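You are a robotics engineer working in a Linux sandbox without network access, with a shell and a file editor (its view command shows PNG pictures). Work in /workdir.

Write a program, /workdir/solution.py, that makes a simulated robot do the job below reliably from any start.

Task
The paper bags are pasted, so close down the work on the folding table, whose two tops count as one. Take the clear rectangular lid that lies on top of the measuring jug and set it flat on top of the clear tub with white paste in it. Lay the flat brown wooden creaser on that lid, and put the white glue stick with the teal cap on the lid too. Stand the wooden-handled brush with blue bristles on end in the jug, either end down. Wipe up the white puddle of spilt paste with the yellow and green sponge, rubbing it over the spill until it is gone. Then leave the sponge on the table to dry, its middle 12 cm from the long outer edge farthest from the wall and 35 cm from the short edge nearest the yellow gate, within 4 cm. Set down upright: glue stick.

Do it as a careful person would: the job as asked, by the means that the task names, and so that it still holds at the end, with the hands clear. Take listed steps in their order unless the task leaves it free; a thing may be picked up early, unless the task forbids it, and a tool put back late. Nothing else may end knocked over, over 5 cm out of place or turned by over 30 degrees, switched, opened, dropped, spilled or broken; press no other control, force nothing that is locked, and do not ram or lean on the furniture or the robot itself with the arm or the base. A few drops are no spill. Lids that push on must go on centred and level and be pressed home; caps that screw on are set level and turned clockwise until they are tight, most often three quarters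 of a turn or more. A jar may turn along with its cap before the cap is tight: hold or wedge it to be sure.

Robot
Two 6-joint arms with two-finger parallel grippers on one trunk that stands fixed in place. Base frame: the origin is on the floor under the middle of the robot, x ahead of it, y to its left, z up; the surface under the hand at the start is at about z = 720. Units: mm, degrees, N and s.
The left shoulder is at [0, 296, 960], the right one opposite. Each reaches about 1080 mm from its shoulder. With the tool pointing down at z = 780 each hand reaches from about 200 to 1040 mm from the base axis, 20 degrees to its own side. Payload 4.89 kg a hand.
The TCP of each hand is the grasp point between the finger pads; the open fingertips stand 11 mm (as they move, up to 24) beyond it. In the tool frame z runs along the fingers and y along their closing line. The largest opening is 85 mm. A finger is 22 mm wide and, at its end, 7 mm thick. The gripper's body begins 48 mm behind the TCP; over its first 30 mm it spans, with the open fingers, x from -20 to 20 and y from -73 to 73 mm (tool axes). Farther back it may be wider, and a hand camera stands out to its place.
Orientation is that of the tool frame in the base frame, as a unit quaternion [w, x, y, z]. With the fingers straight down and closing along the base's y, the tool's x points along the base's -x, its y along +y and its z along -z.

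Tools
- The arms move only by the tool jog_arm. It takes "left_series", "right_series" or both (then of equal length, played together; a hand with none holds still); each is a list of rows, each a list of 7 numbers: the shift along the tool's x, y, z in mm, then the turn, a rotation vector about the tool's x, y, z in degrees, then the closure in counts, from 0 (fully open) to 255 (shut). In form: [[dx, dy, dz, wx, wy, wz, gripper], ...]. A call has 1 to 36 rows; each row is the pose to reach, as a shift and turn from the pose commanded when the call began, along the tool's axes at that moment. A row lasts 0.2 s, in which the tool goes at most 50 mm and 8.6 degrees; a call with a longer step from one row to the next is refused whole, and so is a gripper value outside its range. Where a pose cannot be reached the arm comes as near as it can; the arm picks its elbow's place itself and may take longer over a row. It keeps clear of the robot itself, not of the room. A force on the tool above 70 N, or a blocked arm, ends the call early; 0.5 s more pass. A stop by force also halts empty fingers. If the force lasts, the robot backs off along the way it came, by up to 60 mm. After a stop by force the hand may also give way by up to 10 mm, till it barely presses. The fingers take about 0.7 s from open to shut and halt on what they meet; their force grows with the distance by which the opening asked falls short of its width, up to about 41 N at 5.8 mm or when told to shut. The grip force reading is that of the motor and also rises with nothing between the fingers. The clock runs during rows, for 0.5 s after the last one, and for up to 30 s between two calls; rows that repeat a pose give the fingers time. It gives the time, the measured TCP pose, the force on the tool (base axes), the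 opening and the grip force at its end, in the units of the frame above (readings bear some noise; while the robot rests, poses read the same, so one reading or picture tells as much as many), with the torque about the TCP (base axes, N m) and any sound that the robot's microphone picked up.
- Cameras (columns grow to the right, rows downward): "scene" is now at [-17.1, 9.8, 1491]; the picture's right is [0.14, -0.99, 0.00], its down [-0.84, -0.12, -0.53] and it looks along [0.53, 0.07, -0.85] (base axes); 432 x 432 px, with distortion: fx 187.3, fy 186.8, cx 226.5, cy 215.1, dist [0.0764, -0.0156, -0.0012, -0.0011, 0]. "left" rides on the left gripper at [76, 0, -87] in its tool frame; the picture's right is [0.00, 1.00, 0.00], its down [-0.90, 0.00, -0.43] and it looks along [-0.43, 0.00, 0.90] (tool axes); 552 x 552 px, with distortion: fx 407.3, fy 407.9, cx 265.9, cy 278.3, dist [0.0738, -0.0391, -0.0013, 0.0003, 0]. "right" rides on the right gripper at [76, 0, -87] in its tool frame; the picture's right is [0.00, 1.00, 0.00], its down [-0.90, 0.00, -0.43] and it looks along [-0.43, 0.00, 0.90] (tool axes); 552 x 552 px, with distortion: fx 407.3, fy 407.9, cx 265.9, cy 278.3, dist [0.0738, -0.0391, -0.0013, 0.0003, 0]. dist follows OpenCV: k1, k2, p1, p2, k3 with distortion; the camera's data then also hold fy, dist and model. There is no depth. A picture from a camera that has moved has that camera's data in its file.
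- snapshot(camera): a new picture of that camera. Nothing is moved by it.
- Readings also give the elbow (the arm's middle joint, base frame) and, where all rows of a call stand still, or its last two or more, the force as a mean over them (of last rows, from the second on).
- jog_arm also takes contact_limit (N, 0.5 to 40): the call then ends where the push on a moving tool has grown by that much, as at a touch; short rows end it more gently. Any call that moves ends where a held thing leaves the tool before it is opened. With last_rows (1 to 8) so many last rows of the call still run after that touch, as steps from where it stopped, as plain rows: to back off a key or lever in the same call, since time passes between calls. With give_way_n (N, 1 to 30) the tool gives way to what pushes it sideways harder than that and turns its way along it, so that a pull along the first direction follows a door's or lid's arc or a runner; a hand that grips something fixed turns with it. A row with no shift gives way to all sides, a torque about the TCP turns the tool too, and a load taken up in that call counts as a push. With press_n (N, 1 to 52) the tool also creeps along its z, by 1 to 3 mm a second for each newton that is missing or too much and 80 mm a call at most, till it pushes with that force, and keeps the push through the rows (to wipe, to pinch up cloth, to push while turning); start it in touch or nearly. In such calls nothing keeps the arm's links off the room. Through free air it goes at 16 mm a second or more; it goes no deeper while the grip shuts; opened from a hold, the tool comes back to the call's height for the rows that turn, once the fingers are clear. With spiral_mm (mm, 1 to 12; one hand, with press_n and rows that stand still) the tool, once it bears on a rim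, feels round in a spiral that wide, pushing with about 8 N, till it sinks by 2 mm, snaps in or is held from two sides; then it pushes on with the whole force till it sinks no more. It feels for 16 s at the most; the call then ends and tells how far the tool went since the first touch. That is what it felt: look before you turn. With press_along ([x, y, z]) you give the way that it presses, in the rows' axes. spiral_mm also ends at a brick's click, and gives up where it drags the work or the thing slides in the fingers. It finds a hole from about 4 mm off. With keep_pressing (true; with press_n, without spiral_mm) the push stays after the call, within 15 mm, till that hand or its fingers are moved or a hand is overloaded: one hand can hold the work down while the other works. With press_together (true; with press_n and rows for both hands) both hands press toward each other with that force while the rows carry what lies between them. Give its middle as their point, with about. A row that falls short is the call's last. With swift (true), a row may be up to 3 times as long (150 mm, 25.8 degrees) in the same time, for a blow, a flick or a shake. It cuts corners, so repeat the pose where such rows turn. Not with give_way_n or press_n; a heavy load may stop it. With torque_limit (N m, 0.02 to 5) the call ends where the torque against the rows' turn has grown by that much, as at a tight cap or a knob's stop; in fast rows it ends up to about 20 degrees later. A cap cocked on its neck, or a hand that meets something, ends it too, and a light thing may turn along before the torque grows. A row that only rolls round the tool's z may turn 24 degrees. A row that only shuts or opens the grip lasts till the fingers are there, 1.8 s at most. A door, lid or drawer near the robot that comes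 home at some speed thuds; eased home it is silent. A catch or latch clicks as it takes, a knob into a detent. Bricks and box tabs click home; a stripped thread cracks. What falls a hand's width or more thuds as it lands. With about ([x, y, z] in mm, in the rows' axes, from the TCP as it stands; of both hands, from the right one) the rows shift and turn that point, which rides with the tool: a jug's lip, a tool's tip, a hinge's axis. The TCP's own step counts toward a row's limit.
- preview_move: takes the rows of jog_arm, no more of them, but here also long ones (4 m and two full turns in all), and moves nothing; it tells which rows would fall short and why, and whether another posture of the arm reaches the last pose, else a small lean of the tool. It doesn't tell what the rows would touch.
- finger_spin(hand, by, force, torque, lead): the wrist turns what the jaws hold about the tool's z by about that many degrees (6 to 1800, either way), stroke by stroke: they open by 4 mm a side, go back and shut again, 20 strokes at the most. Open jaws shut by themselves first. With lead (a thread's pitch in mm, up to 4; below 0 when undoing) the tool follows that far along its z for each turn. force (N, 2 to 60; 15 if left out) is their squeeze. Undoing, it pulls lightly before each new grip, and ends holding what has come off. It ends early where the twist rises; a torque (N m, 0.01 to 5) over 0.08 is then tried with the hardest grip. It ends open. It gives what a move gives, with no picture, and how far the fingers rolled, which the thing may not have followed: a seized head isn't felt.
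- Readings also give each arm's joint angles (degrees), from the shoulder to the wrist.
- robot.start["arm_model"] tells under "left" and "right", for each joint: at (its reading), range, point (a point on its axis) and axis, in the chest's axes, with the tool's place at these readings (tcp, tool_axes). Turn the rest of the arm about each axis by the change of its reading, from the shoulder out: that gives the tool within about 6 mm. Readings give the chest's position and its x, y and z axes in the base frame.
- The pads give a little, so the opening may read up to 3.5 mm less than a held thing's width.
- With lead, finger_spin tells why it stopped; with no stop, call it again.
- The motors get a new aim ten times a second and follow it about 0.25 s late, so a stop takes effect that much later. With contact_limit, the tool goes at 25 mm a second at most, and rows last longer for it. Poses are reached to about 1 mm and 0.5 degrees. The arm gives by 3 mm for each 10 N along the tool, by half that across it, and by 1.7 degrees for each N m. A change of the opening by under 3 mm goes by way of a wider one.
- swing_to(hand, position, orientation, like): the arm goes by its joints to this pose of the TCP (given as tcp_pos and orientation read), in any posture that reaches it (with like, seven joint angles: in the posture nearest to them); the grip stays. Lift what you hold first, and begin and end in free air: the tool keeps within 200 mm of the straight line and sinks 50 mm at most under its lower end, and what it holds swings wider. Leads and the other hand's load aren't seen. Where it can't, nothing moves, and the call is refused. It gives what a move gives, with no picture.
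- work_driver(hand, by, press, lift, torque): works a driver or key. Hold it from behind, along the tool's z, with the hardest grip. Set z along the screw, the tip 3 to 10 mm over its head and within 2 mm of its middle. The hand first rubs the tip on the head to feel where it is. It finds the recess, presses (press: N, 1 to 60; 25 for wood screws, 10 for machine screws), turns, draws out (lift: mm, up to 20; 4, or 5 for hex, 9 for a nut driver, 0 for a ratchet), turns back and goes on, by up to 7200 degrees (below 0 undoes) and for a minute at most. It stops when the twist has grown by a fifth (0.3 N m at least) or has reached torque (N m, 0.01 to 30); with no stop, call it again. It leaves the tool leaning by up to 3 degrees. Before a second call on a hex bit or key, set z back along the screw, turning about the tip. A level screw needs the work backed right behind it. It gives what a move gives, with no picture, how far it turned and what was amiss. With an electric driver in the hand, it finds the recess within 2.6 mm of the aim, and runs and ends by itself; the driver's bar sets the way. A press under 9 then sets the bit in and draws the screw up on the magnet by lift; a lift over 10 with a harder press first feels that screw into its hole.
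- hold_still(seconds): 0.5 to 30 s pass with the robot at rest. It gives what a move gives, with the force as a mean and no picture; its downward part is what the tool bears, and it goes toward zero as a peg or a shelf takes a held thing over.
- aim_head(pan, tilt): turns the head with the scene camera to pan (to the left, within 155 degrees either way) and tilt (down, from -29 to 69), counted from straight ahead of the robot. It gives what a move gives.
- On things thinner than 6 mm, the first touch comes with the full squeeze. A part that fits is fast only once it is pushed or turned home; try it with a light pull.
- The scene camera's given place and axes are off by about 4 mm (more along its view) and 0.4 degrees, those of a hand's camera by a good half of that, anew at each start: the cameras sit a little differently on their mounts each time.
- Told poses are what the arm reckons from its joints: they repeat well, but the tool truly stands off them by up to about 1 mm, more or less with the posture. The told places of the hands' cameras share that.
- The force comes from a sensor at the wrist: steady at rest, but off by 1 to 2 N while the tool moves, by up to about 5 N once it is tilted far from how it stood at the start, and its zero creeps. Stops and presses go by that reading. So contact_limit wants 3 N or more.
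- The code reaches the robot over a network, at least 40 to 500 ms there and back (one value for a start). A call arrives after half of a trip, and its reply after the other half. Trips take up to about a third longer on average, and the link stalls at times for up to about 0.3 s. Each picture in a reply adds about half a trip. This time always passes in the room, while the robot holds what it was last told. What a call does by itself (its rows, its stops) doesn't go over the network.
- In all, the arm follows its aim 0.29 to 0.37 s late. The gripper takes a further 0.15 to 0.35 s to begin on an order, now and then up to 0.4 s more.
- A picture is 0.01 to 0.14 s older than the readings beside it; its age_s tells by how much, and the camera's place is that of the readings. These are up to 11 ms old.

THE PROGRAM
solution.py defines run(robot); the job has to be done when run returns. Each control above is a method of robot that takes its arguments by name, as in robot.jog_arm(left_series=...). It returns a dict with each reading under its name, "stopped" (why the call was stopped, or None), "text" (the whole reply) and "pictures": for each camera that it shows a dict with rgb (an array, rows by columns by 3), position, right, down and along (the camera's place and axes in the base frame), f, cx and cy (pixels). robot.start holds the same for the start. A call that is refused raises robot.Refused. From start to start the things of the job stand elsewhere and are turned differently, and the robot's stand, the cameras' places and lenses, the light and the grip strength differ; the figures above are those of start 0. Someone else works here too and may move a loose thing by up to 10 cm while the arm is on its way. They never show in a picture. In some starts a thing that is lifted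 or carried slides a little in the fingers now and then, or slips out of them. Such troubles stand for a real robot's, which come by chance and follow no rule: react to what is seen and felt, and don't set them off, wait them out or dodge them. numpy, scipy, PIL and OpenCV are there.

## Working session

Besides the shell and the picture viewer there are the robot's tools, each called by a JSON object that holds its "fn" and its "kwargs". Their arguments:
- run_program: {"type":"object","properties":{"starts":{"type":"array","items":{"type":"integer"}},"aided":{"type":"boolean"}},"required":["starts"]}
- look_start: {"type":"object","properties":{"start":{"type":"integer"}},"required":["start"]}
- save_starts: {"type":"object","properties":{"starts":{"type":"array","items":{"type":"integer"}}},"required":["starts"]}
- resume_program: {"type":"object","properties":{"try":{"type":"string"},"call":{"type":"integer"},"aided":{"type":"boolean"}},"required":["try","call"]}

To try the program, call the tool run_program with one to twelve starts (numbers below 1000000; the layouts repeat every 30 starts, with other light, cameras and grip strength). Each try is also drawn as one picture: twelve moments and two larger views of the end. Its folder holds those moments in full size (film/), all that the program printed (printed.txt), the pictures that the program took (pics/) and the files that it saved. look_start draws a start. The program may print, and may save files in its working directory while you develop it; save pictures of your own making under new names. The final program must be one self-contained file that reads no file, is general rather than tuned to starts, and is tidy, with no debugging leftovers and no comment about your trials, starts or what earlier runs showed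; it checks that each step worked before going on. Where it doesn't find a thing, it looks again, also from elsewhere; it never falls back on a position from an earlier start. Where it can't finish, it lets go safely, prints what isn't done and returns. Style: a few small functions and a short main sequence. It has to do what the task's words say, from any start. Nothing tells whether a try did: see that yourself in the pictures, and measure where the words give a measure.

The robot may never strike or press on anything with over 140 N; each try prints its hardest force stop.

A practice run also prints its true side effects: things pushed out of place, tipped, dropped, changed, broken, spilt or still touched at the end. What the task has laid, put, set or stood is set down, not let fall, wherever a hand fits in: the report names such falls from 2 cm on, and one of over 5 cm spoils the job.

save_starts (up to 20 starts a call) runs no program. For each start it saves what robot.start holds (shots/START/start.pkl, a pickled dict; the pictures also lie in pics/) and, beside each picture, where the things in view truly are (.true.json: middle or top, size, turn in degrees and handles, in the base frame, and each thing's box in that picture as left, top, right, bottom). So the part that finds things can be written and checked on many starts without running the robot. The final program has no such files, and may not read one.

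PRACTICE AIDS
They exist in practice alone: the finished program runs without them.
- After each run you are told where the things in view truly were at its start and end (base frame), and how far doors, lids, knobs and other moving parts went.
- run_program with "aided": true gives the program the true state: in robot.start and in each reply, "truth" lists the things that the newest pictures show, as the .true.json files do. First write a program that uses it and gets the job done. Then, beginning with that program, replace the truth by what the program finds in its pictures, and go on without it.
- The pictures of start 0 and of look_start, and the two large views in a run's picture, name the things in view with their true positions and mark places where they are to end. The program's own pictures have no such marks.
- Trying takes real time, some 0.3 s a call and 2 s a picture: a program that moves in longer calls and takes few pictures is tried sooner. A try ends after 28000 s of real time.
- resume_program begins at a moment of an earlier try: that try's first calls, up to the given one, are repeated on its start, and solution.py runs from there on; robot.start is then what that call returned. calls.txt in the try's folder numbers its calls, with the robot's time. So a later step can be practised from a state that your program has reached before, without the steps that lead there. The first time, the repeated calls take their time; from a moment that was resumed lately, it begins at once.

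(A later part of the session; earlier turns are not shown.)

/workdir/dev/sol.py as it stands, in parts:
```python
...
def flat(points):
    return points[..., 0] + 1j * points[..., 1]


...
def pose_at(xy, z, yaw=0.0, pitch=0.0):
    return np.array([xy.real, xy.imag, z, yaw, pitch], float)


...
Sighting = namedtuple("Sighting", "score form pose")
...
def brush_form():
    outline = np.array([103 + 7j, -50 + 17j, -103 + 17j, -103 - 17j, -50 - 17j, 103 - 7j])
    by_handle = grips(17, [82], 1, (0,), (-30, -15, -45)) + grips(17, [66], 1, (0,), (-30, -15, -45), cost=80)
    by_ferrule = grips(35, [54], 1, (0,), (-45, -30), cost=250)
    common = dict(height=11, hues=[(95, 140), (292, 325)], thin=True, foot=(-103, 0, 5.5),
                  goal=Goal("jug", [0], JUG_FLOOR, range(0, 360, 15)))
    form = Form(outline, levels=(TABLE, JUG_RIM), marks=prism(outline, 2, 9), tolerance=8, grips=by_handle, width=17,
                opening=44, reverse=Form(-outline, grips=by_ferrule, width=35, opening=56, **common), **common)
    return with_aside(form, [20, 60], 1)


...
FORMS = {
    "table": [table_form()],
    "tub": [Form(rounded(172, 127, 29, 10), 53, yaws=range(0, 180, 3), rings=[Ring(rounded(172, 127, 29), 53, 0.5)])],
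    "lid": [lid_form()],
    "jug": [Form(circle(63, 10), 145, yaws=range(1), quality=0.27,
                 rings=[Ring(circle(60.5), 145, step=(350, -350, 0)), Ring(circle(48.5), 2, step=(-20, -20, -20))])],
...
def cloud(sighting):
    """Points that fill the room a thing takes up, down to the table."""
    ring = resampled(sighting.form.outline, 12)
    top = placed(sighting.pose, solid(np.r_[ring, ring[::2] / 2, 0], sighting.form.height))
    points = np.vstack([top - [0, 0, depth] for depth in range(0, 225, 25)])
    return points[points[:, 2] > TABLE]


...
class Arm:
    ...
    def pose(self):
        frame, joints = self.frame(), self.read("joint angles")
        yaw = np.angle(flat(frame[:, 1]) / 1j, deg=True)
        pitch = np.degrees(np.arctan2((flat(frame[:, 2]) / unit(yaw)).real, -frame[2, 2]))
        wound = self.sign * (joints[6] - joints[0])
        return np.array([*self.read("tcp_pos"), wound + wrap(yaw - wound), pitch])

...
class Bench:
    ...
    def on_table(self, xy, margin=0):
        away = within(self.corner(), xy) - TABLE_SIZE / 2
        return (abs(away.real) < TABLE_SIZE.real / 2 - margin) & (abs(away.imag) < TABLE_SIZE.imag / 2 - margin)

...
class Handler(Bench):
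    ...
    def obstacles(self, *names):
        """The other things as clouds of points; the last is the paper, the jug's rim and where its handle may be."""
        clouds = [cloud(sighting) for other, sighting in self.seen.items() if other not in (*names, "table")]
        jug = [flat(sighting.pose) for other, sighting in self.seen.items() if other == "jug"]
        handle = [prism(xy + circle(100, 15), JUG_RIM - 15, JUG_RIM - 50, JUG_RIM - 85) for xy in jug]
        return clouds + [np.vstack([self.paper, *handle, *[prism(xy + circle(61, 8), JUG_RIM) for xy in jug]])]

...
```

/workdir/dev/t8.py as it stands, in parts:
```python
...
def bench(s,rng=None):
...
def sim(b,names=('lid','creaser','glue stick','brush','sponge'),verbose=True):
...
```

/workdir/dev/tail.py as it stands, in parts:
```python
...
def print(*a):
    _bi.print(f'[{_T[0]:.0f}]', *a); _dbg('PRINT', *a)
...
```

```bash
cd /workdir; sed -n 420,820p dev/sol.py
```

```text
            spot = view.tones(centres + turns * form.pale[0], level + form.pale[2])[:, 0, 2]
            error += 2 * np.nan_to_num(np.fmax.reduce(spot) - spot, nan=1)
        best = error.argmin()
        yield Sighting(form.tolerance / error[best], form, pose_at(centres[best, 0], level, yaws[best]))


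def sightings(view, form, level, centre, radius, yaws, share):
    """Good matches of a form near a point, of which at least a share is in sight."""
    yaws = np.array(yaws, float)
    found = (match_rings(view, form, level, centre, radius, yaws, share) if form.rings
             else match_blobs(view, form, level, yaws, share))
    return [s for s in found if s.score > 1 and abs(flat(s.pose) - centre) <= radius]


def floor_shows(view, table):
    """Whether it is darker beyond both edges of a supposed outer corner than on the table."""
    lines = np.linspace([-60 - 90j, -90 - 170j, -145 - 90j], [-60 + 250j, 250 - 170j, -145 + 250j], 35).T
    top, *beyond = view.tones(flat(placed(table, solid(lines, 0))), TABLE)[..., 0]
    return all((tones < np.nanmedian(top) - 0.3).sum() > 8 for tones in beyond)


def white_patches(view, points, usable):
    """Yields the patches on a grid of points of the table that are much lighter than it, and if each is whole."""
    blue = np.where(usable, view.tones(points, TABLE)[..., 2], np.nan)
    if np.isnan(blue).all():
        return
    labels, count = ndimage.label(ndimage.binary_opening(blue > np.nanpercentile(blue, 35) + 0.25))
    cut = set(labels[ndimage.binary_dilation(np.isnan(blue), iterations=2)])
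    for label in range(1, count + 1):
        yield points[labels == label], label not in cut


# Moving

class Arm:
    """One arm, moved by poses in the base frame."""

    def __init__(self, robot, side):
        self.robot, self.side, self.readings = robot, side, dict(robot.start)
        self.sign = 1 if side == "left" else -1
        self.base = 60 + 420j * self.sign
        self.opening = 85.0
        self.load = None
        self.camera_shift = np.zeros(3)

    def read(self, name):
        return self.readings[f"{self.side}_{name}"]

    def frame(self):
        return Rotation.from_quat(np.roll(self.read("orientation"), -1)).as_matrix()

    def pose(self):
        frame, joints = self.frame(), self.read("joint angles")
        yaw = np.angle(flat(frame[:, 1]) / 1j, deg=True)
        pitch = np.degrees(np.arctan2((flat(frame[:, 2]) / unit(yaw)).real, -frame[2, 2]))
        wound = self.sign * (joints[6] - joints[0])
        return np.array([*self.read("tcp_pos"), wound + wrap(yaw - wound), pitch])

    def azimuth(self, xy):
        """The direction of the upright plane in which the arm bends to bring its wrist to a point."""
        away = xy - self.base
        return np.angle(away, deg=True) + self.sign * np.degrees(np.arcsin(134 / max(abs(away), 134)))

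    def wound(self, pose):
        """The same pose, with the yaw at which the wrist is least twisted."""
        azimuth = self.azimuth(flat(placed(pose, [0, 0, 242])))
        return np.r_[pose[:3], azimuth + wrap(pose[3] - azimuth), pose[4]]

    def spare_reach(self, pose):
        """How far the arm is from being fully stretched or fully folded."""
        wrist = placed(pose, [0, 0, 242])
        heading = unit(self.azimuth(flat(wrist)))
        link = np.cross(solid(1j * heading, 0), axes(pose)[:, 2])
        end = wrist - 100 * link / np.linalg.norm(link)
        stretch = np.hypot(((flat(end) - self.base) / heading).real, end[2] - 960)
        return min(811 - stretch, stretch - 170)

    def slack(self, pose):
        """About how far a pose is inside the reach, the wrist's twist and the room left by trunk and other arm."""
        wrist = flat(placed(pose, [0, 0, 242]))
        apart = min(max(xy.real - 580, self.sign * xy.imag + 200) for xy in (wrist, flat(pose)))
        return min(self.spare_reach(pose), 2 * (168 - abs(pose[3] - self.azimuth(wrist))), abs(wrist) - 215, apart)

    def in_reach(self, pose):
        """The pose, shifted toward the shoulder or away from it if it is out of reach."""
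        outward = unit(self.azimuth(flat(pose)))
        shifted = (pose + pose_at(outward * distance, 0) for distance in sorted(range(-250, 150, 2), key=abs))
        return next((p for p in shifted if self.spare_reach(p) > 0), pose)

    def jog(self, rows, **options):
        counts = int(round(255 * (1 - self.opening / 85)))
        series = [[*map(float, row), counts] for row in rows]
        self.readings.update(self.robot.jog_arm(**{f"{self.side}_series": series}, **options))
        return self.readings["stopped"]

    def move(self, *poses, step=45, **options):
        """Follows straight lines through poses and tells why it stopped early, if it did."""
        path = [self.in_reach(pose) for pose in stepped(self.pose(), poses, step)]
        path = stepped(self.pose(), path + path[-1:], step + 2)
        while path:
            here, frame = self.pose(), self.frame()
            part = path[:1] + list(takewhile(lambda p: np.hypot(*(p[3:] - here[3:])) < 170, path[1:36]))
            turns = Rotation.from_matrix([frame.T @ axes(p) * [-1, 1, -1] for p in part]).as_rotvec(degrees=True)
            stopped = self.jog(np.c_[(np.array(part)[:, :3] - here[:3]) @ frame, turns], **options)
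            if self.load and self.is_empty():
                raise Mishap(f"the {self.load.name} slipped out of the fingers")
            if stopped:
                return stopped
            path = path[len(part):]

    def go(self, *poses, step=45):
        """Moves through free air and makes sure of arriving, as far as the arm reaches."""
        if self.move(*poses, step=step) or np.linalg.norm(self.pose() - self.in_reach(poses[-1])) > 10:
            raise Mishap("the arm did not get where it was sent")

    def travel(self, pose):
        """Goes to a pose by way of the free air above all the things."""
        above = [raised(p, max(0, FREE_AIR - p[2])) for p in (self.pose(), pose)]
        if np.linalg.norm(self.pose() - pose) > 9:
            self.go(*above, pose, step=30 if self.load else 45)

    def feel_down(self, pose, beyond):
        """Sinks to a pose and slowly on beyond it; tells how far above the pose it met something, or None."""
        way = [raised(pose, height) for height in np.arange(7, -beyond - 0.1, -1.4)]
        return self.pose()[2] - pose[2] if self.move(*way, contact_limit=4) else None

    def set_opening(self, opening):
        self.opening = opening
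        self.jog(np.zeros((2, 6)))

    def is_empty(self):
        return self.read("width") < 1.2 or self.read("grip_force") < (1.5 if self.opening else 8)

    def take(self, form, pose):
        """Sinks around a thing and shuts the fingers; tells whether they hold it as they should."""
        growth = (tip(form.width) - tip(form.opening)) * unit(pose[4]).real + 0.4
        met = self.feel_down(raised(pose, -growth), 5) if form.thin else self.feel_down(pose, 0)
        if met is not None:
            if met > 4 or not form.thin:
                return False
            self.move(raised(self.pose(), growth))
        self.set_opening(form.width if form.soft else 0)
        return not self.is_empty() and abs(self.read("width") - form.width) < min(0.6 * form.width, 9)

    def back_off(self, opening):
        self.load = None
        self.set_opening(opening)
        self.go(anchored([0, 0, -50], self.pose()), step=25)

    def view(self):
        picture = self.robot.snapshot(camera=self.side)["pictures"][self.side]
        corners = [list(product(*box.T)) for box in hand_boxes(self.read("width"))[:4]]
        screens = list(placed(self.pose(), np.reshape(corners, (2, -1, 3))))
        if self.load and self.load.form.hues:
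            form = self.load.form
            screens.append(placed(held(self.pose(), self.load.grip), prism(form.outline * 1.1, 0, form.height)))
        return View(picture, screens, axes(self.pose()) @ self.camera_shift)

    def viewpoint(self, xy, height, yaw=None):
        """A pose with the camera at a height over a point, or as nearly over it as the arm reaches."""
        options = [(0, yaw)] if yaw is not None else []
        for lean, yaw in options + [(lean, self.azimuth(xy)) for lean in range(0, 50, 6)]:
            eye = xy - (height - TABLE) * np.tan(np.radians(lean)) * unit(yaw)
            pose = self.wound(anchored(CAMERA, pose_at(eye, height, yaw, lean - 13)))
            if self.slack(pose) > 10:
                break
        return pose

    def park(self):
        self.opening = 85.0
        self.travel(pose_at(420 + 460j * self.sign, 1080))


Load = namedtuple("Load", "name form grip source")
Plan = namedtuple("Plan", "cost arm load pose")


def holding(thing, grip):
    """The pose of a hand that has this grip on a thing."""
    return np.r_[placed(thing, grip.pose[:3]), thing[3:] + grip.pose[3:]]


def held(hand, grip):
    """The pose of a thing on which a hand has this grip."""
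    return anchored(grip.pose[:3], np.r_[hand[:3], hand[3:] - grip.pose[3:]])


class Bench:
    """What is known of the table and the things on it, and the ways to look at them."""

    def __init__(self, robot):
        self.robot = robot
        self.arms = [Arm(robot, "left"), Arm(robot, "right")]
        self.arm = self.arms[1]
        self.seen = {}
        self.paper = np.empty((0, 3))
        self.stains = []
        self.shifts = cycle((0, 70 - 70j, -60 + 80j))
        self.aim, self.misses = np.zeros(5), []

    def place_of(self, name):
        if name not in self.seen:
            raise Stuck(f"the {name} was not found")
        return self.seen[name].pose

    def corner(self):
        """The table's outer corner on the robot's side and toward the gate, which is on its right."""
        return anchored([125, 150, 0], self.place_of("table"))

    def on_table(self, xy, margin=0):
        away = within(self.corner(), xy) - TABLE_SIZE / 2
        return (abs(away.real) < TABLE_SIZE.real / 2 - margin) & (abs(away.imag) < TABLE_SIZE.imag / 2 - margin)

    def over(self, name, xy, margin=0):
        """Whether points lie within the outline of a thing, grown by a margin."""
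        if name not in self.seen:
            return np.zeros(np.shape(xy), bool)
        away, outline = within(self.place_of(name), xy), self.seen[name].form.outline
        return (abs(away.real) < outline.real.max() + margin) & (abs(away.imag) < outline.imag.max() + margin)

    def plausible(self, name, pose, view):
        if name == "table":
            return floor_shows(view, pose)
        if pose[2] in (TUB_RIM, LID_FLOOR):
            return self.over("tub", flat(pose))
        if (name, pose[2]) == ("brush", JUG_RIM):
            return self.over("jug", flat(pose))
        inside_tub = self.over("tub", flat(pose), {"lid": -40, "jug": 40}.get(name, -np.inf))
        return self.on_table(flat(pose), -20) and not inside_tub

    def nearest(self, xy):
        return self.arms[int(xy.imag < 0)]

    def use(self, arm):
        """Makes room for one arm by parking the other."""
        self.arms[arm is self.arms[0]].park()
        self.arm = arm

    def look(self, arm, xy, height, yaw=None):
        self.use(arm)
        if not arm.load:
            arm.opening = 85.0
        arm.travel(arm.viewpoint(xy, max(height, FREE_AIR + 105), yaw))
        return arm.view()

    def spot(self, name, views, levels=None):
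        """Looks for a thing in views and keeps the best sighting; tells whether there was one."""
        found = []
        for view, form in product(views, FORMS[name]):
            for level in levels or form.levels:
                depth = view.eye[2] - level - form.height
                centre = view.cast([view.lens[0, 2], 250], level + form.height)[0]
                radius = depth * (0.62 if form.rings else 2)
                matches = sightings(view, form, level, centre, radius, form.yaws, 0.6 if self.arm.load else 0.85)
                found += [s for s in matches if self.plausible(name, s.pose, view)]
        return self.keep_best(name, found)

    def keep_best(self, name, found):
        if found:
            self.seen[name] = best = max(found, key=lambda s: s.score)
            if name == "lid" and best.pose[2] == JUG_RIM:
                self.seen["jug"] = Sighting(1, FORMS["jug"][0], pose_at(flat(best.pose), TABLE))
        return bool(found)

    def survey(self):
        """Views from high over all the table, from other places each time."""
        shift = next(self.shifts)
        return [self.look(self.nearest(xy), xy + shift, TABLE + 560) for xy in STATIONS]

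    def take_stock(self):
        """Looks for the table, the things on it, the piles of paper and the spill."""
        views = self.survey()
        if "table" in self.seen or self.spot("table", views):
            for name in ("tub", "lid", "creaser", "glue stick", "brush", "sponge"):
                if name not in self.seen:
                    self.spot(name, views, FORMS[name][0].levels[:1])
            self.spot_white(views)

    def spot_white(self, views):
        """Big white patches are paper; the roundest small one away from the tub is the spill."""
        puddles = []
        for view in views:
            points = grid(flat(view.eye), 450, 3)
            for patch, whole in white_patches(view, points, self.on_table(points, 15)):
                area = 9 * len(patch)
                if area > 15000:
                    self.paper = np.vstack([self.paper, prism(patch[::29], PAPER_TOP, PAPER_TOP - 50, PAPER_TOP - 100)])
                elif whole and 2500 < area < 9000 and not self.over("tub", patch.mean(), 20):
                    roundness = area / (2 * spread(patch)) ** 2
                    puddles.append(Sighting(roundness / 0.35, FORMS["spill"][0], pose_at(patch.mean(), TABLE)))
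        self.keep_best("spill", [puddle for puddle in puddles if puddle.score > 1])

    def close_up(self, name, arm, yaw):
        """A view from straight over the thing that shows it, or None."""
        for _ in range(3):
            before = self.place_of(name)
            view = self.look(arm, flat(before), before[2] + self.seen[name].form.height + 290, yaw)
            if not self.spot(name, [view]):
                return None
            if abs(flat(self.place_of(name) - before)) < 40:
                break
        return view

    def find(self, name, arm=None, yaw=None):
        """Measures a thing's place from close by; if it is not there, looks from higher up, then all over."""
        xy = flat(self.place_of(name))
        arm = arm or (self.arm if self.arm.slack(pose_at(xy, FREE_AIR + 100)) > 50 else self.nearest(xy))
        view = self.close_up(name, arm, yaw)
        if not view and self.spot(name, [self.look(arm, xy, TABLE + 540)]):
            view = self.close_up(name, arm, yaw)
        if not view and not arm.load and self.spot(name, self.survey()):
            view = self.close_up(name, self.nearest(flat(self.place_of(name))), yaw)
        if not view:
            raise Mishap(f"the {name} was not found")
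        return view

    def true_camera(self, arm, name):
        """Finds how far a camera sits off its told place by looking at a thing from opposite sides."""
        places, turns = [], []
        for yaw in arm.azimuth(flat(self.place_of(name))) + np.array([-90, 90]):
            self.find(name, arm, yaw)
            places.append(flat(self.place_of(name)))
            turns.append(unit(self.arm.pose()[3]))
        if self.arm is arm and abs(turns[0] - turns[1]) > 1.5 and abs(places[0] - places[1]) < 16:
            arm.camera_shift -= solid((places[0] - places[1]) / (turns[0] - turns[1]), 0)

    def still_there(self, name, view):
        _, form, pose = self.seen[name]
        return bool(sightings(view, form, pose[2], flat(pose), 9, [pose[3]], 0.25))

    def find_stains(self):
        """Finds the patches of paste that are around the spill's place, on its side of the seam."""
        spill = flat(self.place_of("spill"))
        view, points = self.look(self.nearest(spill), spill, TABLE), grid(spill, 130)
        beyond = within(self.corner(), points).real - SEAM
        usable = self.on_table(points, 20) & (beyond * np.sign(beyond.mean()) > 18) & ~self.over("tub", points, 25)
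        self.stains = [patch for patch, _ in white_patches(view, points, usable) if len(patch) > DROP]


class Handler(Bench):
    """Plans how to take and set down the things, and does it."""

    def obstacles(self, *names):
        """The other things as clouds of points; the last is the paper, the jug's rim and where its handle may be."""
        clouds = [cloud(sighting) for other, sighting in self.seen.items() if other not in (*names, "table")]
        jug = [flat(sighting.pose) for other, sighting in self.seen.items() if other == "jug"]
        handle = [prism(xy + circle(100, 15), JUG_RIM - 15, JUG_RIM - 50, JUG_RIM - 85) for xy in jug]
        return clouds + [np.vstack([self.paper, *handle, *[prism(xy + circle(61, 8), JUG_RIM) for xy in jug]])]

    def gaps(self, clouds, pose, opening, load=None):
        """How far each cloud keeps from the hand and from what it holds."""
        bodies = [(pose, hand_boxes(opening))]
        if load:
            corners = prism(load.form.outline, 0, load.form.height)
            bodies.append((held(pose, load.grip), np.array([[corners.min(0), corners.max(0)]])))
        nearby = [points[abs(flat(points) - flat(pose)) < 280] for points in clouds]
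        return np.array([min(clearance(points, *body) for body in bodies) for points in nearby])

    def strain(self, arm, clouds, pose, opening, load=None):
        """How awkward it is to come down to a pose; infinite if it cannot be done."""
        slack = min(arm.slack(pose), arm.slack(raised(pose, 50)))
        if slack < 0:
            return np.inf
        gaps = self.gaps(clouds, pose, opening, load)
        if gaps[:-1].min(initial=0) < -10:
            return np.inf
        crowding = np.maximum(25 - gaps, 0) ** 2
        tight = crowding[:-1].sum() + crowding[-1] / 4 + max(30 - slack, 0) ** 2 / 4
        twist, crossing = abs(pose[3] - arm.azimuth(flat(pose))), max(-arm.sign * pose[1], 0)
        return tight + twist / 4 + crossing / 2 + 400 * sum(alike(pose, miss) for miss in self.misses)

    def goals(self, name, form):
        """The poses in which a thing may be left."""
        host, spots, level, yaws = form.goal
        base = self.corner() if host == "table" else self.place_of(host)
        goals = [pose_at(flat(base) + spot * unit(base[3]), level, base[3] + yaw) for spot, yaw in product(spots, yaws)]
        taken = [s.pose for other, s in self.seen.items() if other != name and s.pose[2] == level == LID_FLOOR]
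        goals = [goal for goal in goals if all(abs(flat(goal - other)) > 57 for other in taken)] or goals
        return [anchored(form.foot, goal + [0, 0, 0, 0, 90]) for goal in goals] if form.foot else goals

    def plan_release(self, arm, load, clouds):
        poses = [arm.wound(holding(goal, load.grip)) for goal in self.goals(load.name, load.form)]
        costs = [self.strain(arm, clouds, pose, load.form.opening, load) + abs(pose[3] - load.source[3]) / 8
                 for pose in poses]
        return Plan(min(costs), arm, load, poses[np.argmin(costs)])

    def loads(self, name, arm):
        """Yields the ways in which an arm may hold a thing where it lies."""
        _, seen, place = self.seen[name]
        for form, turn in ((seen, 0), (seen.reverse, 180), (seen.aside, 0)):
            for grip in form.grips if form else ():
                yield Load(name, form, grip, arm.wound(holding(place + [0, 0, 0, turn, 0], grip)))

    def plan_grip(self, name, arms):
        """The arm and grip with which a thing is best taken and then set down where it belongs."""
        clouds, options, plans = self.obstacles(name), defaultdict(list), []
        for arm in arms:
            for load in self.loads(name, arm):
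                cost = self.strain(arm, clouds, load.source, load.form.opening) + load.grip.cost
                options[arm, load.source[4]].append(Plan(cost + 30 * (arm is not self.arm), arm, load, load.source))
        for similar in options.values():
```

```bash
cd /workdir; sed -n 820,1200p dev/sol.py; cat dev/tail.py; cat dev/fault.py; cat dev/mkfault.py; cat dev/t8.py
```

```text
        for similar in options.values():
            for plan in sorted(similar, key=lambda p: p.cost)[:4]:
                plans.append(plan._replace(cost=plan.cost + self.plan_release(plan.arm, plan.load, clouds).cost))
        best = min(plans, key=lambda p: p.cost)
        if best.cost == np.inf:
            raise Stuck(f"no hand can take the {name} to its place")
        return best

    def carry(self, arm, pose):
        """Takes the load to a pose, nowhere higher than it must go to pass over the other things."""
        here, clouds = arm.pose(), self.obstacles(arm.load.name)
        way = np.linspace(raised(here, 25), pose, 18)
        way[1:-1, 2] = min(here[2] + 45, pose[2])
        for point in way:
            point[:] = arm.in_reach(point)
            while point[2] < FREE_AIR + 150 and self.gaps(clouds, point, arm.load.form.width, arm.load).min() < 15:
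                point[2] += 8
        way[:, 2] = ndimage.maximum_filter1d(way[:, 2], 3)
        arm.go(raised(here, 4), raised(here, 15), *way, pose, step=28)

    def approach(self, name, come_near):
        """Comes near a thing and makes sure that it is still where it was seen; else finds it and comes again."""
        trusted = False
        for _ in range(4):
            plan = come_near()
            if trusted or self.still_there(name, plan.arm.view()):
                return plan
            before = self.place_of(name)
            self.find(name, plan.arm, plan.pose[3])
            trusted = abs(flat(self.place_of(name) - before)) < 6
        raise Mishap(f"the {name} does not stay put")

    def way_out(self, name):
        """The shift that makes room for a hand around a flat thing on the table; 0 if none is needed."""
        (_, form, place), clouds = self.seen[name], self.obstacles(name)
        if not form.thin or place[2] != TABLE:
            return 0

        def cost(shift):
            return 12 * abs(shift) + min(
                self.strain(arm, clouds, load.source + pose_at(shift, 0), load.form.opening, load if shift else None)
                for arm in self.arms for load in self.loads(name, arm))

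        return min([0, *np.outer((30, 60), unit(np.arange(0, 360, 30))).flat], key=cost)

    def slide(self, name, shift):
        """Draws a flat thing along the table under the shut fingertips."""
        (_, form, place), clouds, arm = self.seen[name], self.obstacles(name), self.arm
        on_top = [arm.wound(pose_at(flat(place), TABLE + form.height + tip(0), yaw)) for yaw in range(0, 360, 30)]
        pose, arm.opening = min(on_top, key=lambda p: self.strain(arm, clouds, p, 0)), 0
        arm.travel(raised(pose, 25))
        if arm.feel_down(pose, 10) is not None:
            arm.move(arm.pose() + pose_at(shift, 0), step=6, press_n=5)
        arm.back_off(0)

    def pick(self, name, arms=None):
        """Takes a thing and tells which arm holds it."""
        def hover():
            plan = self.plan_grip(name, arms or self.arms)
            self.use(plan.arm)
            self.aim, plan.arm.opening = plan.pose, plan.load.form.opening
            plan.arm.travel(raised(plan.pose, 50))
            return plan

        self.find(name, arms and arms[0])
        if shift := self.way_out(name):
            self.slide(name, shift)
            self.find(name)
        _, arm, load, pose = self.approach(name, hover)
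        if not arm.take(load.form, pose):
            arm.back_off(load.form.opening)
            raise Mishap(f"the fingers missed the {name}")
        arm.load = load._replace(source=arm.pose())
        return arm

    def lower(self, arm):
        """Brings the load to its place and down until it bears there."""
        load = arm.load

        def hover():
            plan = self.plan_release(arm, load, self.obstacles(load.name))
            if plan.cost == np.inf:
                raise Mishap(f"the {load.name} cannot be set down with this grip")
            self.aim, goal = plan.pose, held(plan.pose, load.grip)
            height = JUG_RIM + 30 if load.form.foot else goal[2] + 35
            self.carry(arm, holding(pose_at(flat(goal), height, goal[3]), load.grip))
            return plan

        host = load.form.goal.host
        pose = (hover() if host == "table" else self.approach(host, hover)).pose
        if load.form.foot:
            level, above = arm.pose(), raised(pose, JUG_RIM + 24 - placed(held(pose, load.grip), load.form.foot)[2])
            arm.go(raised(level, max(0, above[2] - level[2] - 40)), above, step=28)
        met = arm.feel_down(pose, 12)
        if met is None or met > 22:
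            raise Mishap(f"the {load.name} did not come down where it should")

    def release(self, arm):
        self.seen[arm.load.name] = Sighting(1, arm.load.form, held(arm.pose(), arm.load.grip))
        arm.back_off(arm.load.form.opening)

    def let_go(self):
        """Puts back whatever a hand still holds; what it has lost is then looked for under it."""
        for arm in self.arms:
            if arm.load and not arm.is_empty():
                self.carry(arm, raised(arm.load.source, 30))
                arm.feel_down(arm.load.source, 12)
            if arm.load:
                self.release(arm)

    def strokes(self, arm, stain):
        """Hand poses that take the sponge round and round over a stain, keeping clear of the other things."""
        load, clouds, centre, options = arm.load, self.obstacles("sponge", "spill")[:-1], stain.mean(), []
        lengthwise, azimuth = np.angle(((stain - centre) ** 2).sum(), deg=True) / 2, arm.azimuth(centre)
        line = centre + spiral(np.clip(spread(stain), 15, 35))
        for yaw in azimuth + wrap(lengthwise + np.array([0, 45, -45, 90]) - azimuth, 180):
            way = [pose_at(xy, load.source[2], yaw) for xy in line]
            options.append([p for p in way if arm.slack(p) > 0 and self.gaps(clouds, p, 50, load).min() > 10])
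        return max(options, key=len)

    def rub(self, arm, stain):
        """Rubs slowly and from the middle out, so that the sponge soaks the paste up and does not push it along."""
        way = self.strokes(arm, stain)
        if not way:
            raise Stuck("the sponge cannot get at the spill")
        self.carry(arm, raised(way[0], 20))
        if arm.feel_down(way[0], 12) is None:
            raise Mishap("the sponge did not meet the table")
        level = arm.pose()[2] - way[0][2]
        arm.move(*[raised(pose, level) for pose in way], step=9, press_n=5)


# The steps, each with its check

def all_is_found(bench):
    return bench.seen.keys() == FORMS.keys()


def jug_is_covered(bench):
    return bench.place_of("lid")[2] == JUG_RIM


def lid_misfit(bench):
    """How far the lid lies off the tub, in multiples of what is allowed when it is set on."""
    lid, tub = bench.place_of("lid"), bench.place_of("tub")
    off, skew = within(tub, flat(lid)), wrap(lid[3] - tub[3], 180)
    return max(abs(off.real) / 8, abs(off.imag) / 6, abs(skew) / 5) if lid[2] == TUB_RIM else np.inf


def lid_is_on(bench):
    return not jug_is_covered(bench) and bench.spot("lid", [bench.find("tub")], [TUB_RIM]) and lid_misfit(bench) < 1


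def is_on_lid(bench, name):
    """Things on the lid may hide its rim; it then counts as lying where it was last seen."""
    view = bench.find("tub")
    bench.spot("lid", [view], [TUB_RIM])
    if lid_misfit(bench) > 2.5 or not bench.spot(name, [view]):
        return False
    _, form, pose = bench.seen[name]
    return pose[2] == LID_FLOOR and not form.foot and bench.over("lid", flat(pose), -10 - abs(form.outline).mean())


def brush_is_in(bench):
    """The brush's colours show over the jug's floor, and not because it lies across the rim."""
    if jug_is_covered(bench):
        raise Stuck("the lid is still on the jug")
    view = bench.find("jug")
    jug = flat(bench.place_of("jug"))
    shows = any(abs(view.cast(blob, JUG_FLOOR) - jug).min() < 45 for blob in view.blobs(FORMS["brush"][0].hues))
    return shows and not bench.spot("brush", [bench.look(bench.arm, jug, TABLE + 560)], [JUG_RIM])


def is_wiped_up(bench):
    bench.find_stains()
    if bench.stains:
        return False
    bench.find("sponge")
    return abs(within(bench.corner(), flat(bench.place_of("sponge"))) - DRYING_SPOT) < 15


def hands_are_clear(bench):
    for arm in bench.arms:
        arm.park()
    return True


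def put(bench, name, arms=None):
    arm = bench.pick(name, arms)
    bench.lower(arm)
    bench.release(arm)


def put_lid(bench):
    bench.find("lid")
    arm = bench.plan_grip("lid", bench.arms).arm
    if not arm.camera_shift.any():
        bench.true_camera(arm, "lid")
        bench.find("tub", arm)
    put(bench, "lid", [arm])


def put_on_lid(bench, name):
    if lid_misfit(bench) > 2.5 and not ensure(bench, *STEPS[1]):
        raise Stuck("the lid is not on the tub")
    put(bench, name)


def lean_brush(bench, arm):
    """Leans the standing brush toward the jug's rim as far as there is room for the hand."""
    form, grip, jug = arm.load.form, arm.load.grip, bench.obstacles("brush")[-1:]
    brush = held(arm.pose(), grip)
    foot = placed(brush, form.foot) + [0, 0, 0.5]
    leaning = [holding(anchored(form.foot, np.r_[foot, brush[3], 90 - lean]), grip) for lean in range(3, 19, 3)]
    arm.go(arm.pose(), *takewhile(lambda pose: bench.gaps(jug, pose, form.opening)[0] > 8, leaning))


def stand_brush(bench):
    arm = bench.pick("brush")
    bench.lower(arm)
    if arm.load.form.foot:
        lean_brush(bench, arm)
    bench.release(arm)


def wipe_up(bench):
    arm = bench.pick("sponge", [bench.nearest(flat(bench.place_of("spill")))])
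    for stain in bench.stains:
        bench.rub(arm, stain)
    bench.lower(arm)
    bench.release(arm)


STEPS = (
    ("finding all the things", all_is_found, Handler.take_stock),
    ("lid on the tub", lid_is_on, put_lid),
    ("creaser on the lid", partial(is_on_lid, name="creaser"), partial(put_on_lid, name="creaser")),
    ("glue stick on the lid", partial(is_on_lid, name="glue stick"), partial(put_on_lid, name="glue stick")),
    ("brush in the jug", brush_is_in, stand_brush),
    ("spill wiped and sponge laid out", is_wiped_up, wipe_up),
)


def ensure(bench, title, is_done, do):
    """Tries a step until its check passes, and tells whether it did."""
    try:
        for tried in range(TRIES + 1):
            try:
                bench.let_go()
                if is_done(bench):
                    return True
                if tried < TRIES:
                    do(bench)
            except (Mishap, bench.robot.Refused) as mishap:
                print("Trying again:", mishap)
                bench.misses.append(bench.aim)
        raise Stuck("it did not work in several tries")
    except Stuck as reason:
        print(f"Not done: {title} ({reason})")
        return False


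def run(robot):
    bench = Handler(robot)
    done = [step for step in STEPS if ensure(bench, *step)]
    for step in STEPS[2:5]:
        if step in done:
            ensure(bench, *step)
    ensure(bench, "hands clear", hands_are_clear, hands_are_clear)


# ---- practice logging only ----
import pickle as _pk, time as _tm, traceback as _tb, builtins as _bi
_LOG, _T = [], [0.0]
def _dbg(*a):
    with open('debug.txt', 'a') as f: _bi.print(f'[{_T[0]:.0f}]', *a, file=f)
def print(*a):
    _bi.print(f'[{_T[0]:.0f}]', *a); _dbg('PRINT', *a)
def _r(x): return np.round(x, 1).tolist()
_jog = Arm.jog
def _jog2(self, rows, **o):
    st = _jog(self, rows, **o); _T[0] = self.readings['time']; _N[0] += 1
    _dbg(f'    #{_N[0]} {self.side[0]} {len(rows)} rows {o or ""} ->', _r(self.pose()), 'F', self.read('force'), 'w', self.read('width'), self.read('grip_force'), (st or '')[:110], self.readings.pop('sound', '') or '')
    return st
Arm.jog = _jog2
_N = [0]
_View = View.__init__
def _view2(self, pic, screens, shift):
    _View(self, pic, screens, shift); _N[0] += 1
    who = [f.name for f in _tb.extract_stack()[:-2] if f.name not in ('<lambda>', '<listcomp>')][-3:]
    arm = _tb.sys._getframe(1).f_locals['self']
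    _LOG.append(dict(tag=f'{_T[0]:.0f}s ' + '/'.join(who[-2:]), side=arm.side, pose=arm.pose(), width=arm.read('width'), pic=pic, screens=screens, shift=shift))
    _dbg(f'  PIC {len(_LOG) - 1} #{_N[0]}', '/'.join(who))
View.__init__ = _view2
def _wrapm(cls, name, say):
    f = getattr(cls, name)
    def g(self, *a, **k):
        out = f(self, *a, **k); _dbg(name, say(self, out, *a, **k)); return out
    setattr(cls, name, g)
_wrapm(Bench, 'spot', lambda b, out, n, *a: f"{n} " + (f"form{FORMS[n].index(b.seen[n].form)} score {b.seen[n].score:.2f} {_r(b.seen[n].pose)}" if out else 'NONE'))
def _st(b, out, n, view):
    _, form, pose = b.seen[n]; y = np.array([pose[3]])
    fs = list(match_rings(view, form, pose[2], flat(pose), 9, y, 0.0) if form.rings else match_blobs(view, form, pose[2], y, 0.01))
    return f"{n} {out} " + str([(round(float(s.score), 2), round(float(abs(flat(s.pose - pose))), 1)) for s in sorted(fs, key=lambda s: -s.score)[:2]])
_wrapm(Bench, 'still_there', _st)
_wrapm(Bench, 'find_stains', lambda b, out, *a: str([(len(p), complex(np.round(p.mean()))) for p in b.stains]))
_wrapm(Bench, 'true_camera', lambda b, out, arm, n: str(_r(arm.camera_shift)))
_wrapm(Bench, 'take_stock', lambda b, out: f"missing {FORMS.keys() - b.seen.keys()} spill {b.seen.get('spill', (0, 0, 0))[::2]}")
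_wrapm(Handler, 'plan_grip', lambda b, p, n, *a: f"{n} {p.arm.side} cost {p.cost:.0f} {_r(p.pose)} gaps {np.round(b.gaps(b.obstacles(n), p.pose, p.load.form.opening))} w{p.load.form.width:.0f}")
_wrapm(Arm, 'feel_down', lambda a, out, *k: out if out is None else round(out, 1))
_run = run
def run(robot):
    t0 = _tm.process_time()
    try:
        _run(robot)
    except Exception:
        print(_tb.format_exc()[-900:])
    finally:
        _dbg('cpu', round(_tm.process_time() - t0)); _pk.dump(_LOG, open('log.pkl', 'wb'))

# ---- practice only: let a carried thing fall, to try the recovery ----
_FAULT = {}
_carry = Handler.carry
def _drop(arm, onward):
    del _FAULT[arm.load.name]; _dbg('INJECTED DROP', arm.load.name, _r(arm.pose()))
    arm.opening = min(85, arm.read('width') + (22 if arm.load.name != 'sponge' else 40)); arm.move(onward, step=28); arm.move(arm.pose())
def _carry2(self, arm, pose):
    f = _FAULT.get(arm.load.name)
    if f is not None:
        here, clouds = arm.pose(), self.obstacles(arm.load.name)
        if f > 1.5:
            _carry(self, arm, pose); _drop(arm, arm.pose())
        else:
            way = np.linspace(here, pose, 14)
            for height in np.arange(max(here[2] + 20, pose[2]), FREE_AIR + 150, 15):
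                way[:, 2] = height
                if all(self.gaps(clouds, p, arm.load.form.width, arm.load).min() > 15 for p in way): break
            d = way[-1] - way[0]; g = min(1, f + 60 / np.linalg.norm(d[:3]))
            arm.go(raised(here, 4), raised(here, 15), way[0], way[0] + f * d, step=28); _drop(arm, way[0] + g * d)
    _carry(self, arm, pose)
Handler.carry = _carry2
_run2 = run
def run(robot):
    t = np.array(robot.start['left_tcp_pos'][:2])
    key = min(_PLAN, key=lambda k: np.linalg.norm(t - k))
    _FAULT.update(_PLAN[key]); print('fault', _FAULT)
    _run2(robot)
import sys; sys.path.insert(0,'/workdir/dev')
from common import *
plan={tuple(round(v,1) for v in start(L%30)['left_tcp_pos'][:2]):f for L,f in eval(sys.argv[1]).items()}
open('/workdir/solution.py','w').write(''.join(open(f'/workdir/dev/{n}.py').read() for n in ('sol','tail','fault'))+f'_PLAN = {plan!r}\n')
from t7 import *
import sys,time
b0=Handler(Rb(start(0))); views=[ev(e) for e in log('008_start0')[:5]]
b0.spot('table',views[1:2]); b0.spot('tub',views[3:4])
b0.spot_white(views)
tb0=np.array(truth(0)['folding table']['top'])
def bench(s,rng=None):
    t=truth(s); b=Handler(Rb(start(s))); tb=np.array(t['folding table']['top'])
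    b.seen['table']=Sighting(1,FORMS['table'][0],pose_at(flat(tb)-302-450j,720))
    b.paper=b0.paper+tb-tb0; sp=flat(b0.place_of('spill')[:3]+tb-tb0); b.seen['spill']=Sighting(1,FORMS['spill'][0],pose_at(sp,720)); b.stains=[sp+(lambda g:g[(g.real/38)**2+(g.imag/48)**2<1])(grid(0,60))]
    for n,m in N.items():
        c=flat(np.array(t[m]['centre'])); y=t[m].get('yaw',0)
        if n=='creaser': c+=(3.3+1.4j)*unit(y); y+=35.5
        if n=='brush': y+=180
        if n=='sponge':
            k=flat(np.array(t[m]['corners'])); y=np.angle(max(k[1]-k[0],k[2]-k[1],key=abs),deg=True)
        b.seen[n]=Sighting(1,FORMS[n][0],pose_at(c,865 if n=='lid' else 720,y))
    b.seen['jug']=Sighting(1,FORMS['jug'][0],pose_at(flat(b.seen['lid'].pose),720))
    return b
def sim(b,names=('lid','creaser','glue stick','brush','sponge'),verbose=True):
    out=[]
    for n in names:
        if (w:=b.way_out(n)): out.append(f'SLIDE {n} {np.round(w)}'); b.seen[n]=b.seen[n]._replace(pose=b.seen[n].pose+pose_at(w,0))
        try: p=b.plan_grip(n,b.arms if n!='sponge' else b.arms[:1])
        except Stuck as e: out.append(f'{n} STUCK'); continue
        ld=p.load; f=ld.form; cl=b.obstacles(n); r=b.plan_release(p.arm,ld,cl)
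        g=b.gaps(cl,p.pose,f.opening); g2=b.gaps(cl,r.pose,f.opening); b.arm=p.arm
        x=''
        if n=='sponge': x=f' strokes {len(b.strokes.__func__(b,type("A",(),dict(load=ld,slack=p.arm.slack,azimuth=p.arm.azimuth)),b.stains[0]))}'
        out.append(f"{n[:3]} {p.arm.side[0]} c{p.cost:.0f} y{p.pose[3]:.0f}>{r.pose[3]:.0f} p{p.pose[4]:.0f} w{f.width:.0f} g{min(99,g[:-1].min()):.0f}/{min(99,g[-1]):.0f}>{min(99,g2[:-1].min()):.0f} s{min(99,p.arm.slack(p.pose)):.0f}>{min(99,p.arm.slack(r.pose)):.0f}"+x)
        b.seen[n]=Sighting(1,f,held(r.pose,ld.grip))
        if n!='sponge' and f.goal.host=='table': out[-1]='ASIDE '+out[-1]; b.seen[n]=Sighting(1,FORMS[n][-1],b.seen[n].pose); continue
        if n=='glue stick': out[-1]+=f" d{abs(flat(b.seen[n].pose-b.seen['creaser'].pose)):.0f}"
        if n=='brush': b.seen[n]=Sighting(1,Form(circle(70,10),210),pose_at(flat(b.seen['jug'].pose),720))
    return out
if __name__=='__main__':
  for s in range(30):
    t0=time.time(); print(s,' | '.join(o.ljust(44) for o in sim(bench(s))),f'{time.time()-t0:.1f}s')
```

```bash
cd /workdir/dev; sed -i 's/marks=prism(outline, 2, 9), tolerance=8/marks=prism(outline, 2, 9), tolerance=7/' sol.py; cat mk.sh; cat t7.py | head -40; cat > t34.py <<'E'
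from t8 import *
import collections
rng=np.random.default_rng(1)
cnt=collections.Counter()
for s in range(30):
  for rep in range(2):
    b=bench(s); sim(b,('lid','creaser'))
    g=flat(b.seen['glue stick'].pose); tub=flat(b.seen['tub'].pose)
    while True:
        f=rng.uniform(0,0.8); xy=g+(tub-g)*f+complex(*rng.normal(0,40,2)); pose=pose_at(xy,720,rng.uniform(0,360))
        sg=Sighting(1,FORMS['glue stick'][1],pose)
        c=cloud(sg)
        if b.on_table(xy,60) and min(abs(flat(c)[:,None]-flat(o)).min() for o in b.obstacles('glue stick')[:-1])>8: break
    b.seen['glue stick']=sg
    out=sim(b,('glue stick',))
    if out[-1].startswith('ASIDE'): out+=sim(b,('glue stick',))
    k='stuck' if 'STUCK' in out[-1] else 'aside2' if out[-1].startswith('ASIDE') else 'aside' if len(out)>1 else 'direct'
    cnt[k]+=1
    if k!='direct': print(s,np.round(pose[:4]),out)
print(cnt)
E
time python t34.py
```

```text
cd /workdir && cat dev/sol.py dev/tail.py > solution.py && python -c "import solution"
from common import *
import sol
from sol import *
np.set_printoptions(suppress=True,linewidth=200)
class Rb:
    def __init__(s,d): s.start=d
def ev(e):
    corners = [list(product(*box.T)) for box in hand_boxes(e['width'])[:4]]
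    return View(e['pic'], placed(e['pose'], np.reshape(corners, (2, -1, 3))), np.zeros(3))
N={'tub':'paste tub','lid':'tub lid','creaser':'wooden creaser','glue stick':'glue stick','brush':'paste brush','sponge':'sponge'}
if __name__=='__main__':
  for s in range(12):
    t=truth(s); b=Handler(Rb(start(s))); views=[ev(e) for e in log(f'008_start{s}')[:5]]
    out=[]
    for n in ['table','tub','lid','creaser','glue stick','brush','sponge']:
        ok=b.spot(n,views,FORMS[n][0].levels[:1])
        if not ok: out.append(f'{n} NONE'); continue
        S=b.seen[n]
        c=flat(np.array(t[N[n]]['centre'])) if n!='table' else flat(np.array(t['folding table']['top']))-427-600j+125+150j
        out.append(f"{n[:3]} f{FORMS[n].index(S.form)} {S.score:.1f} e{abs(flat(S.pose)-c):.0f}")
    for v in views: b.spot_white(v)
    tb=flat(np.array(t['folding table']['top']))
    print(s,' | '.join(out),'spill',None if b.spill is None else (np.round(b.spill.mean()-tb),len(b.spill)*9),len(b.paper))
0 [802. 195. 720. 342.] ['ASIDE glu l c2081 y-18>90 p0 w25 g15/15>52 s99>99', 'glu l c1274 y90>7 p-45 w25 g91/99>40 s99>99 d97']
1 [828. 293. 720. 194.] ['ASIDE glu l c1957 y14>90 p0 w25 g32/15>91 s99>99', 'glu l c1245 y-90>-37 p-45 w25 g35/99>39 s99>99 d94']
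2 [775. 158. 720. 353.] ['ASIDE glu l c2452 y-7>90 p0 w25 g7/99>52 s99>99', 'glu l c1297 y90>-2 p-45 w25 g91/99>39 s99>99 d82']
3 [720.  77. 720. 231.] ['ASIDE glu l c2040 y-129>-90 p20 w25 g24/54>94 s96>99', 'glu l c1258 y-90>-32 p-45 w25 g35/99>41 s99>99 d94']
4 [731. 241. 720. 308.] ['ASIDE glu l c1944 y-52>-90 p0 w25 g29/73>99 s99>99', 'glu l c1273 y-90>-16 p-45 w25 g35/99>37 s99>99 d89']
5 [775.  89. 720. 301.] ['ASIDE glu l c2093 y-59>-90 p20 w25 g18/22>23 s99>99', 'ASIDE glu l c1963 y-90>-90 p0 w25 g20/99>99 s99>99']
5 [766.  86. 720. 242.] ['ASIDE glu l c2251 y62>90 p0 w25 g8/15>80 s99>99', 'glu l c1254 y-90>-42 p-45 w25 g35/99>41 s99>99 d94']
7 [821. 349. 720.  38.] ['ASIDE glu l c1937 y38>90 p0 w25 g32/22>52 s99>99', 'glu l c1234 y90>-4 p-45 w25 g91/99>39 s99>99 d94']
8 [868. 269. 720. 292.] ['ASIDE glu l c1952 y-68>-90 p0 w25 g23/24>99 s99>99', 'glu l c1275 y-90>-36 p-45 w25 g35/99>40 s99>99 d97']
8 [854. 253. 720. 359.] ['ASIDE glu l c2161 y-1>90 p0 w25 g15/4>91 s82>99', 'glu l c1277 y90>-36 p-45 w25 g91/99>40 s99>99 d97']
9 [765. 206. 720.  93.] ['ASIDE glu l c1942 y-87>-90 p0 w25 g57/30>52 s99>99', 'glu l c1289 y90>-44 p-45 w25 g91/99>40 s99>99 d82']
10 [759. 167. 720. 211.] ['ASIDE glu l c1951 y31>90 p0 w25 g26/18>91 s99>99', 'glu l c1241 y-90>-63 p-45 w25 g35/99>39 s99>99 d94']
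12 [835. 147. 720. 290.] ['ASIDE glu l c2658 y-70>-90 p20 w25 g7/-2>94 s99>99', 'glu l c1244 y-90>2 p-45 w25 g35/99>39 s99>99 d94']
12 [846. 205. 720. 285.] ['ASIDE glu l c2062 y-75>-90 p20 w25 g43/13>94 s99>99', 'glu l c1244 y-90>2 p-45 w25 g35/99>39 s99>99 d94']
13 [863. 330. 720.  27.] ['ASIDE glu l c2159 y27>90 p20 w25 g99/1>43 s99>99', 'glu l c1262 y90>-30 p-45 w25 g91/99>39 s99>99 d94']
14 [792. 112. 720. 243.] ['ASIDE glu l c1943 y63>90 p0 w25 g32/52>91 s99>99', 'glu l c1304 y-90>-42 p-45 w25 g35/99>36 s99>99 d82']
16 [847. 266. 720.  56.] ['ASIDE glu l c1938 y56>90 p0 w25 g50/25>91 s99>99', 'glu l c1276 y90>22 p-45 w25 g91/99>40 s99>99 d97']
18 [635. 362. 720.  33.] ['ASIDE glu l c1935 y33>90 p0 w25 g91/33>52 s99>99', 'glu l c1265 y90>-19 p-45 w25 g91/99>39 s99>99 d94']
20 [914. 212. 720. 330.] ['ASIDE glu l c2020 y-30>-90 p20 w25 g99/25>94 s99>99', 'glu l c1246 y-90>-59 p-45 w25 g35/99>40 s99>99 d76']
20 [818. 215. 720. 341.] ['ASIDE glu l c1937 y-19>-90 p0 w25 g65/26>80 s99>99', 'glu l c1246 y-90>-59 p-45 w25 g35/99>40 s99>99 d76']
21 [648. 301. 720.  60.] ['ASIDE glu l c1939 y60>90 p0 w25 g91/46>80 s99>99', 'glu l c1314 y90>-7 p-45 w25 g91/99>37 s99>99 d82']
21 [607. 320. 720. 180.] ['ASIDE glu l c1932 y-0>90 p0 w25 g65/30>80 s99>99', 'glu l c1312 y-90>-97 p-45 w25 g35/99>40 s99>99 d97']
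22 [705. 227. 720. 301.] ['ASIDE glu l c1942 y-59>-90 p0 w25 g45/68>80 s99>99', 'glu l c1277 y-90>-79 p-45 w25 g35/99>39 s99>99 d82']
24 [873.  45. 720.  64.] ['ASIDE glu l c2110 y64>90 p0 w25 g15/14>91 s24>99', 'glu l c1271 y90>-14 p-45 w25 g91/99>40 s99>99 d82']
25 [659. 330. 720. 178.] ['ASIDE glu l c1994 y-2>90 p0 w25 g50/10>52 s99>99', 'glu l c1259 y-90>-14 p-45 w25 g35/99>40 s99>99 d73']
26 [787.  88. 720. 333.] ['ASIDE glu l c4143 y-27>-90 p20 w25 g-7/69>94 s99>99', 'glu l c1285 y-90>-23 p-45 w25 g35/99>40 s99>99 d97']
29 [745. 193. 720. 341.] ['ASIDE glu l c2338 y-19>90 p0 w25 g8/39>91 s99>99', 'glu l c1245 y90>37 p-45 w25 g91/99>41 s99>99 d94']
Counter({'direct': 33, 'aside': 26, 'aside2': 1})
real	1m54.736s
user	1m54.491s
sys	0m0.392s
```

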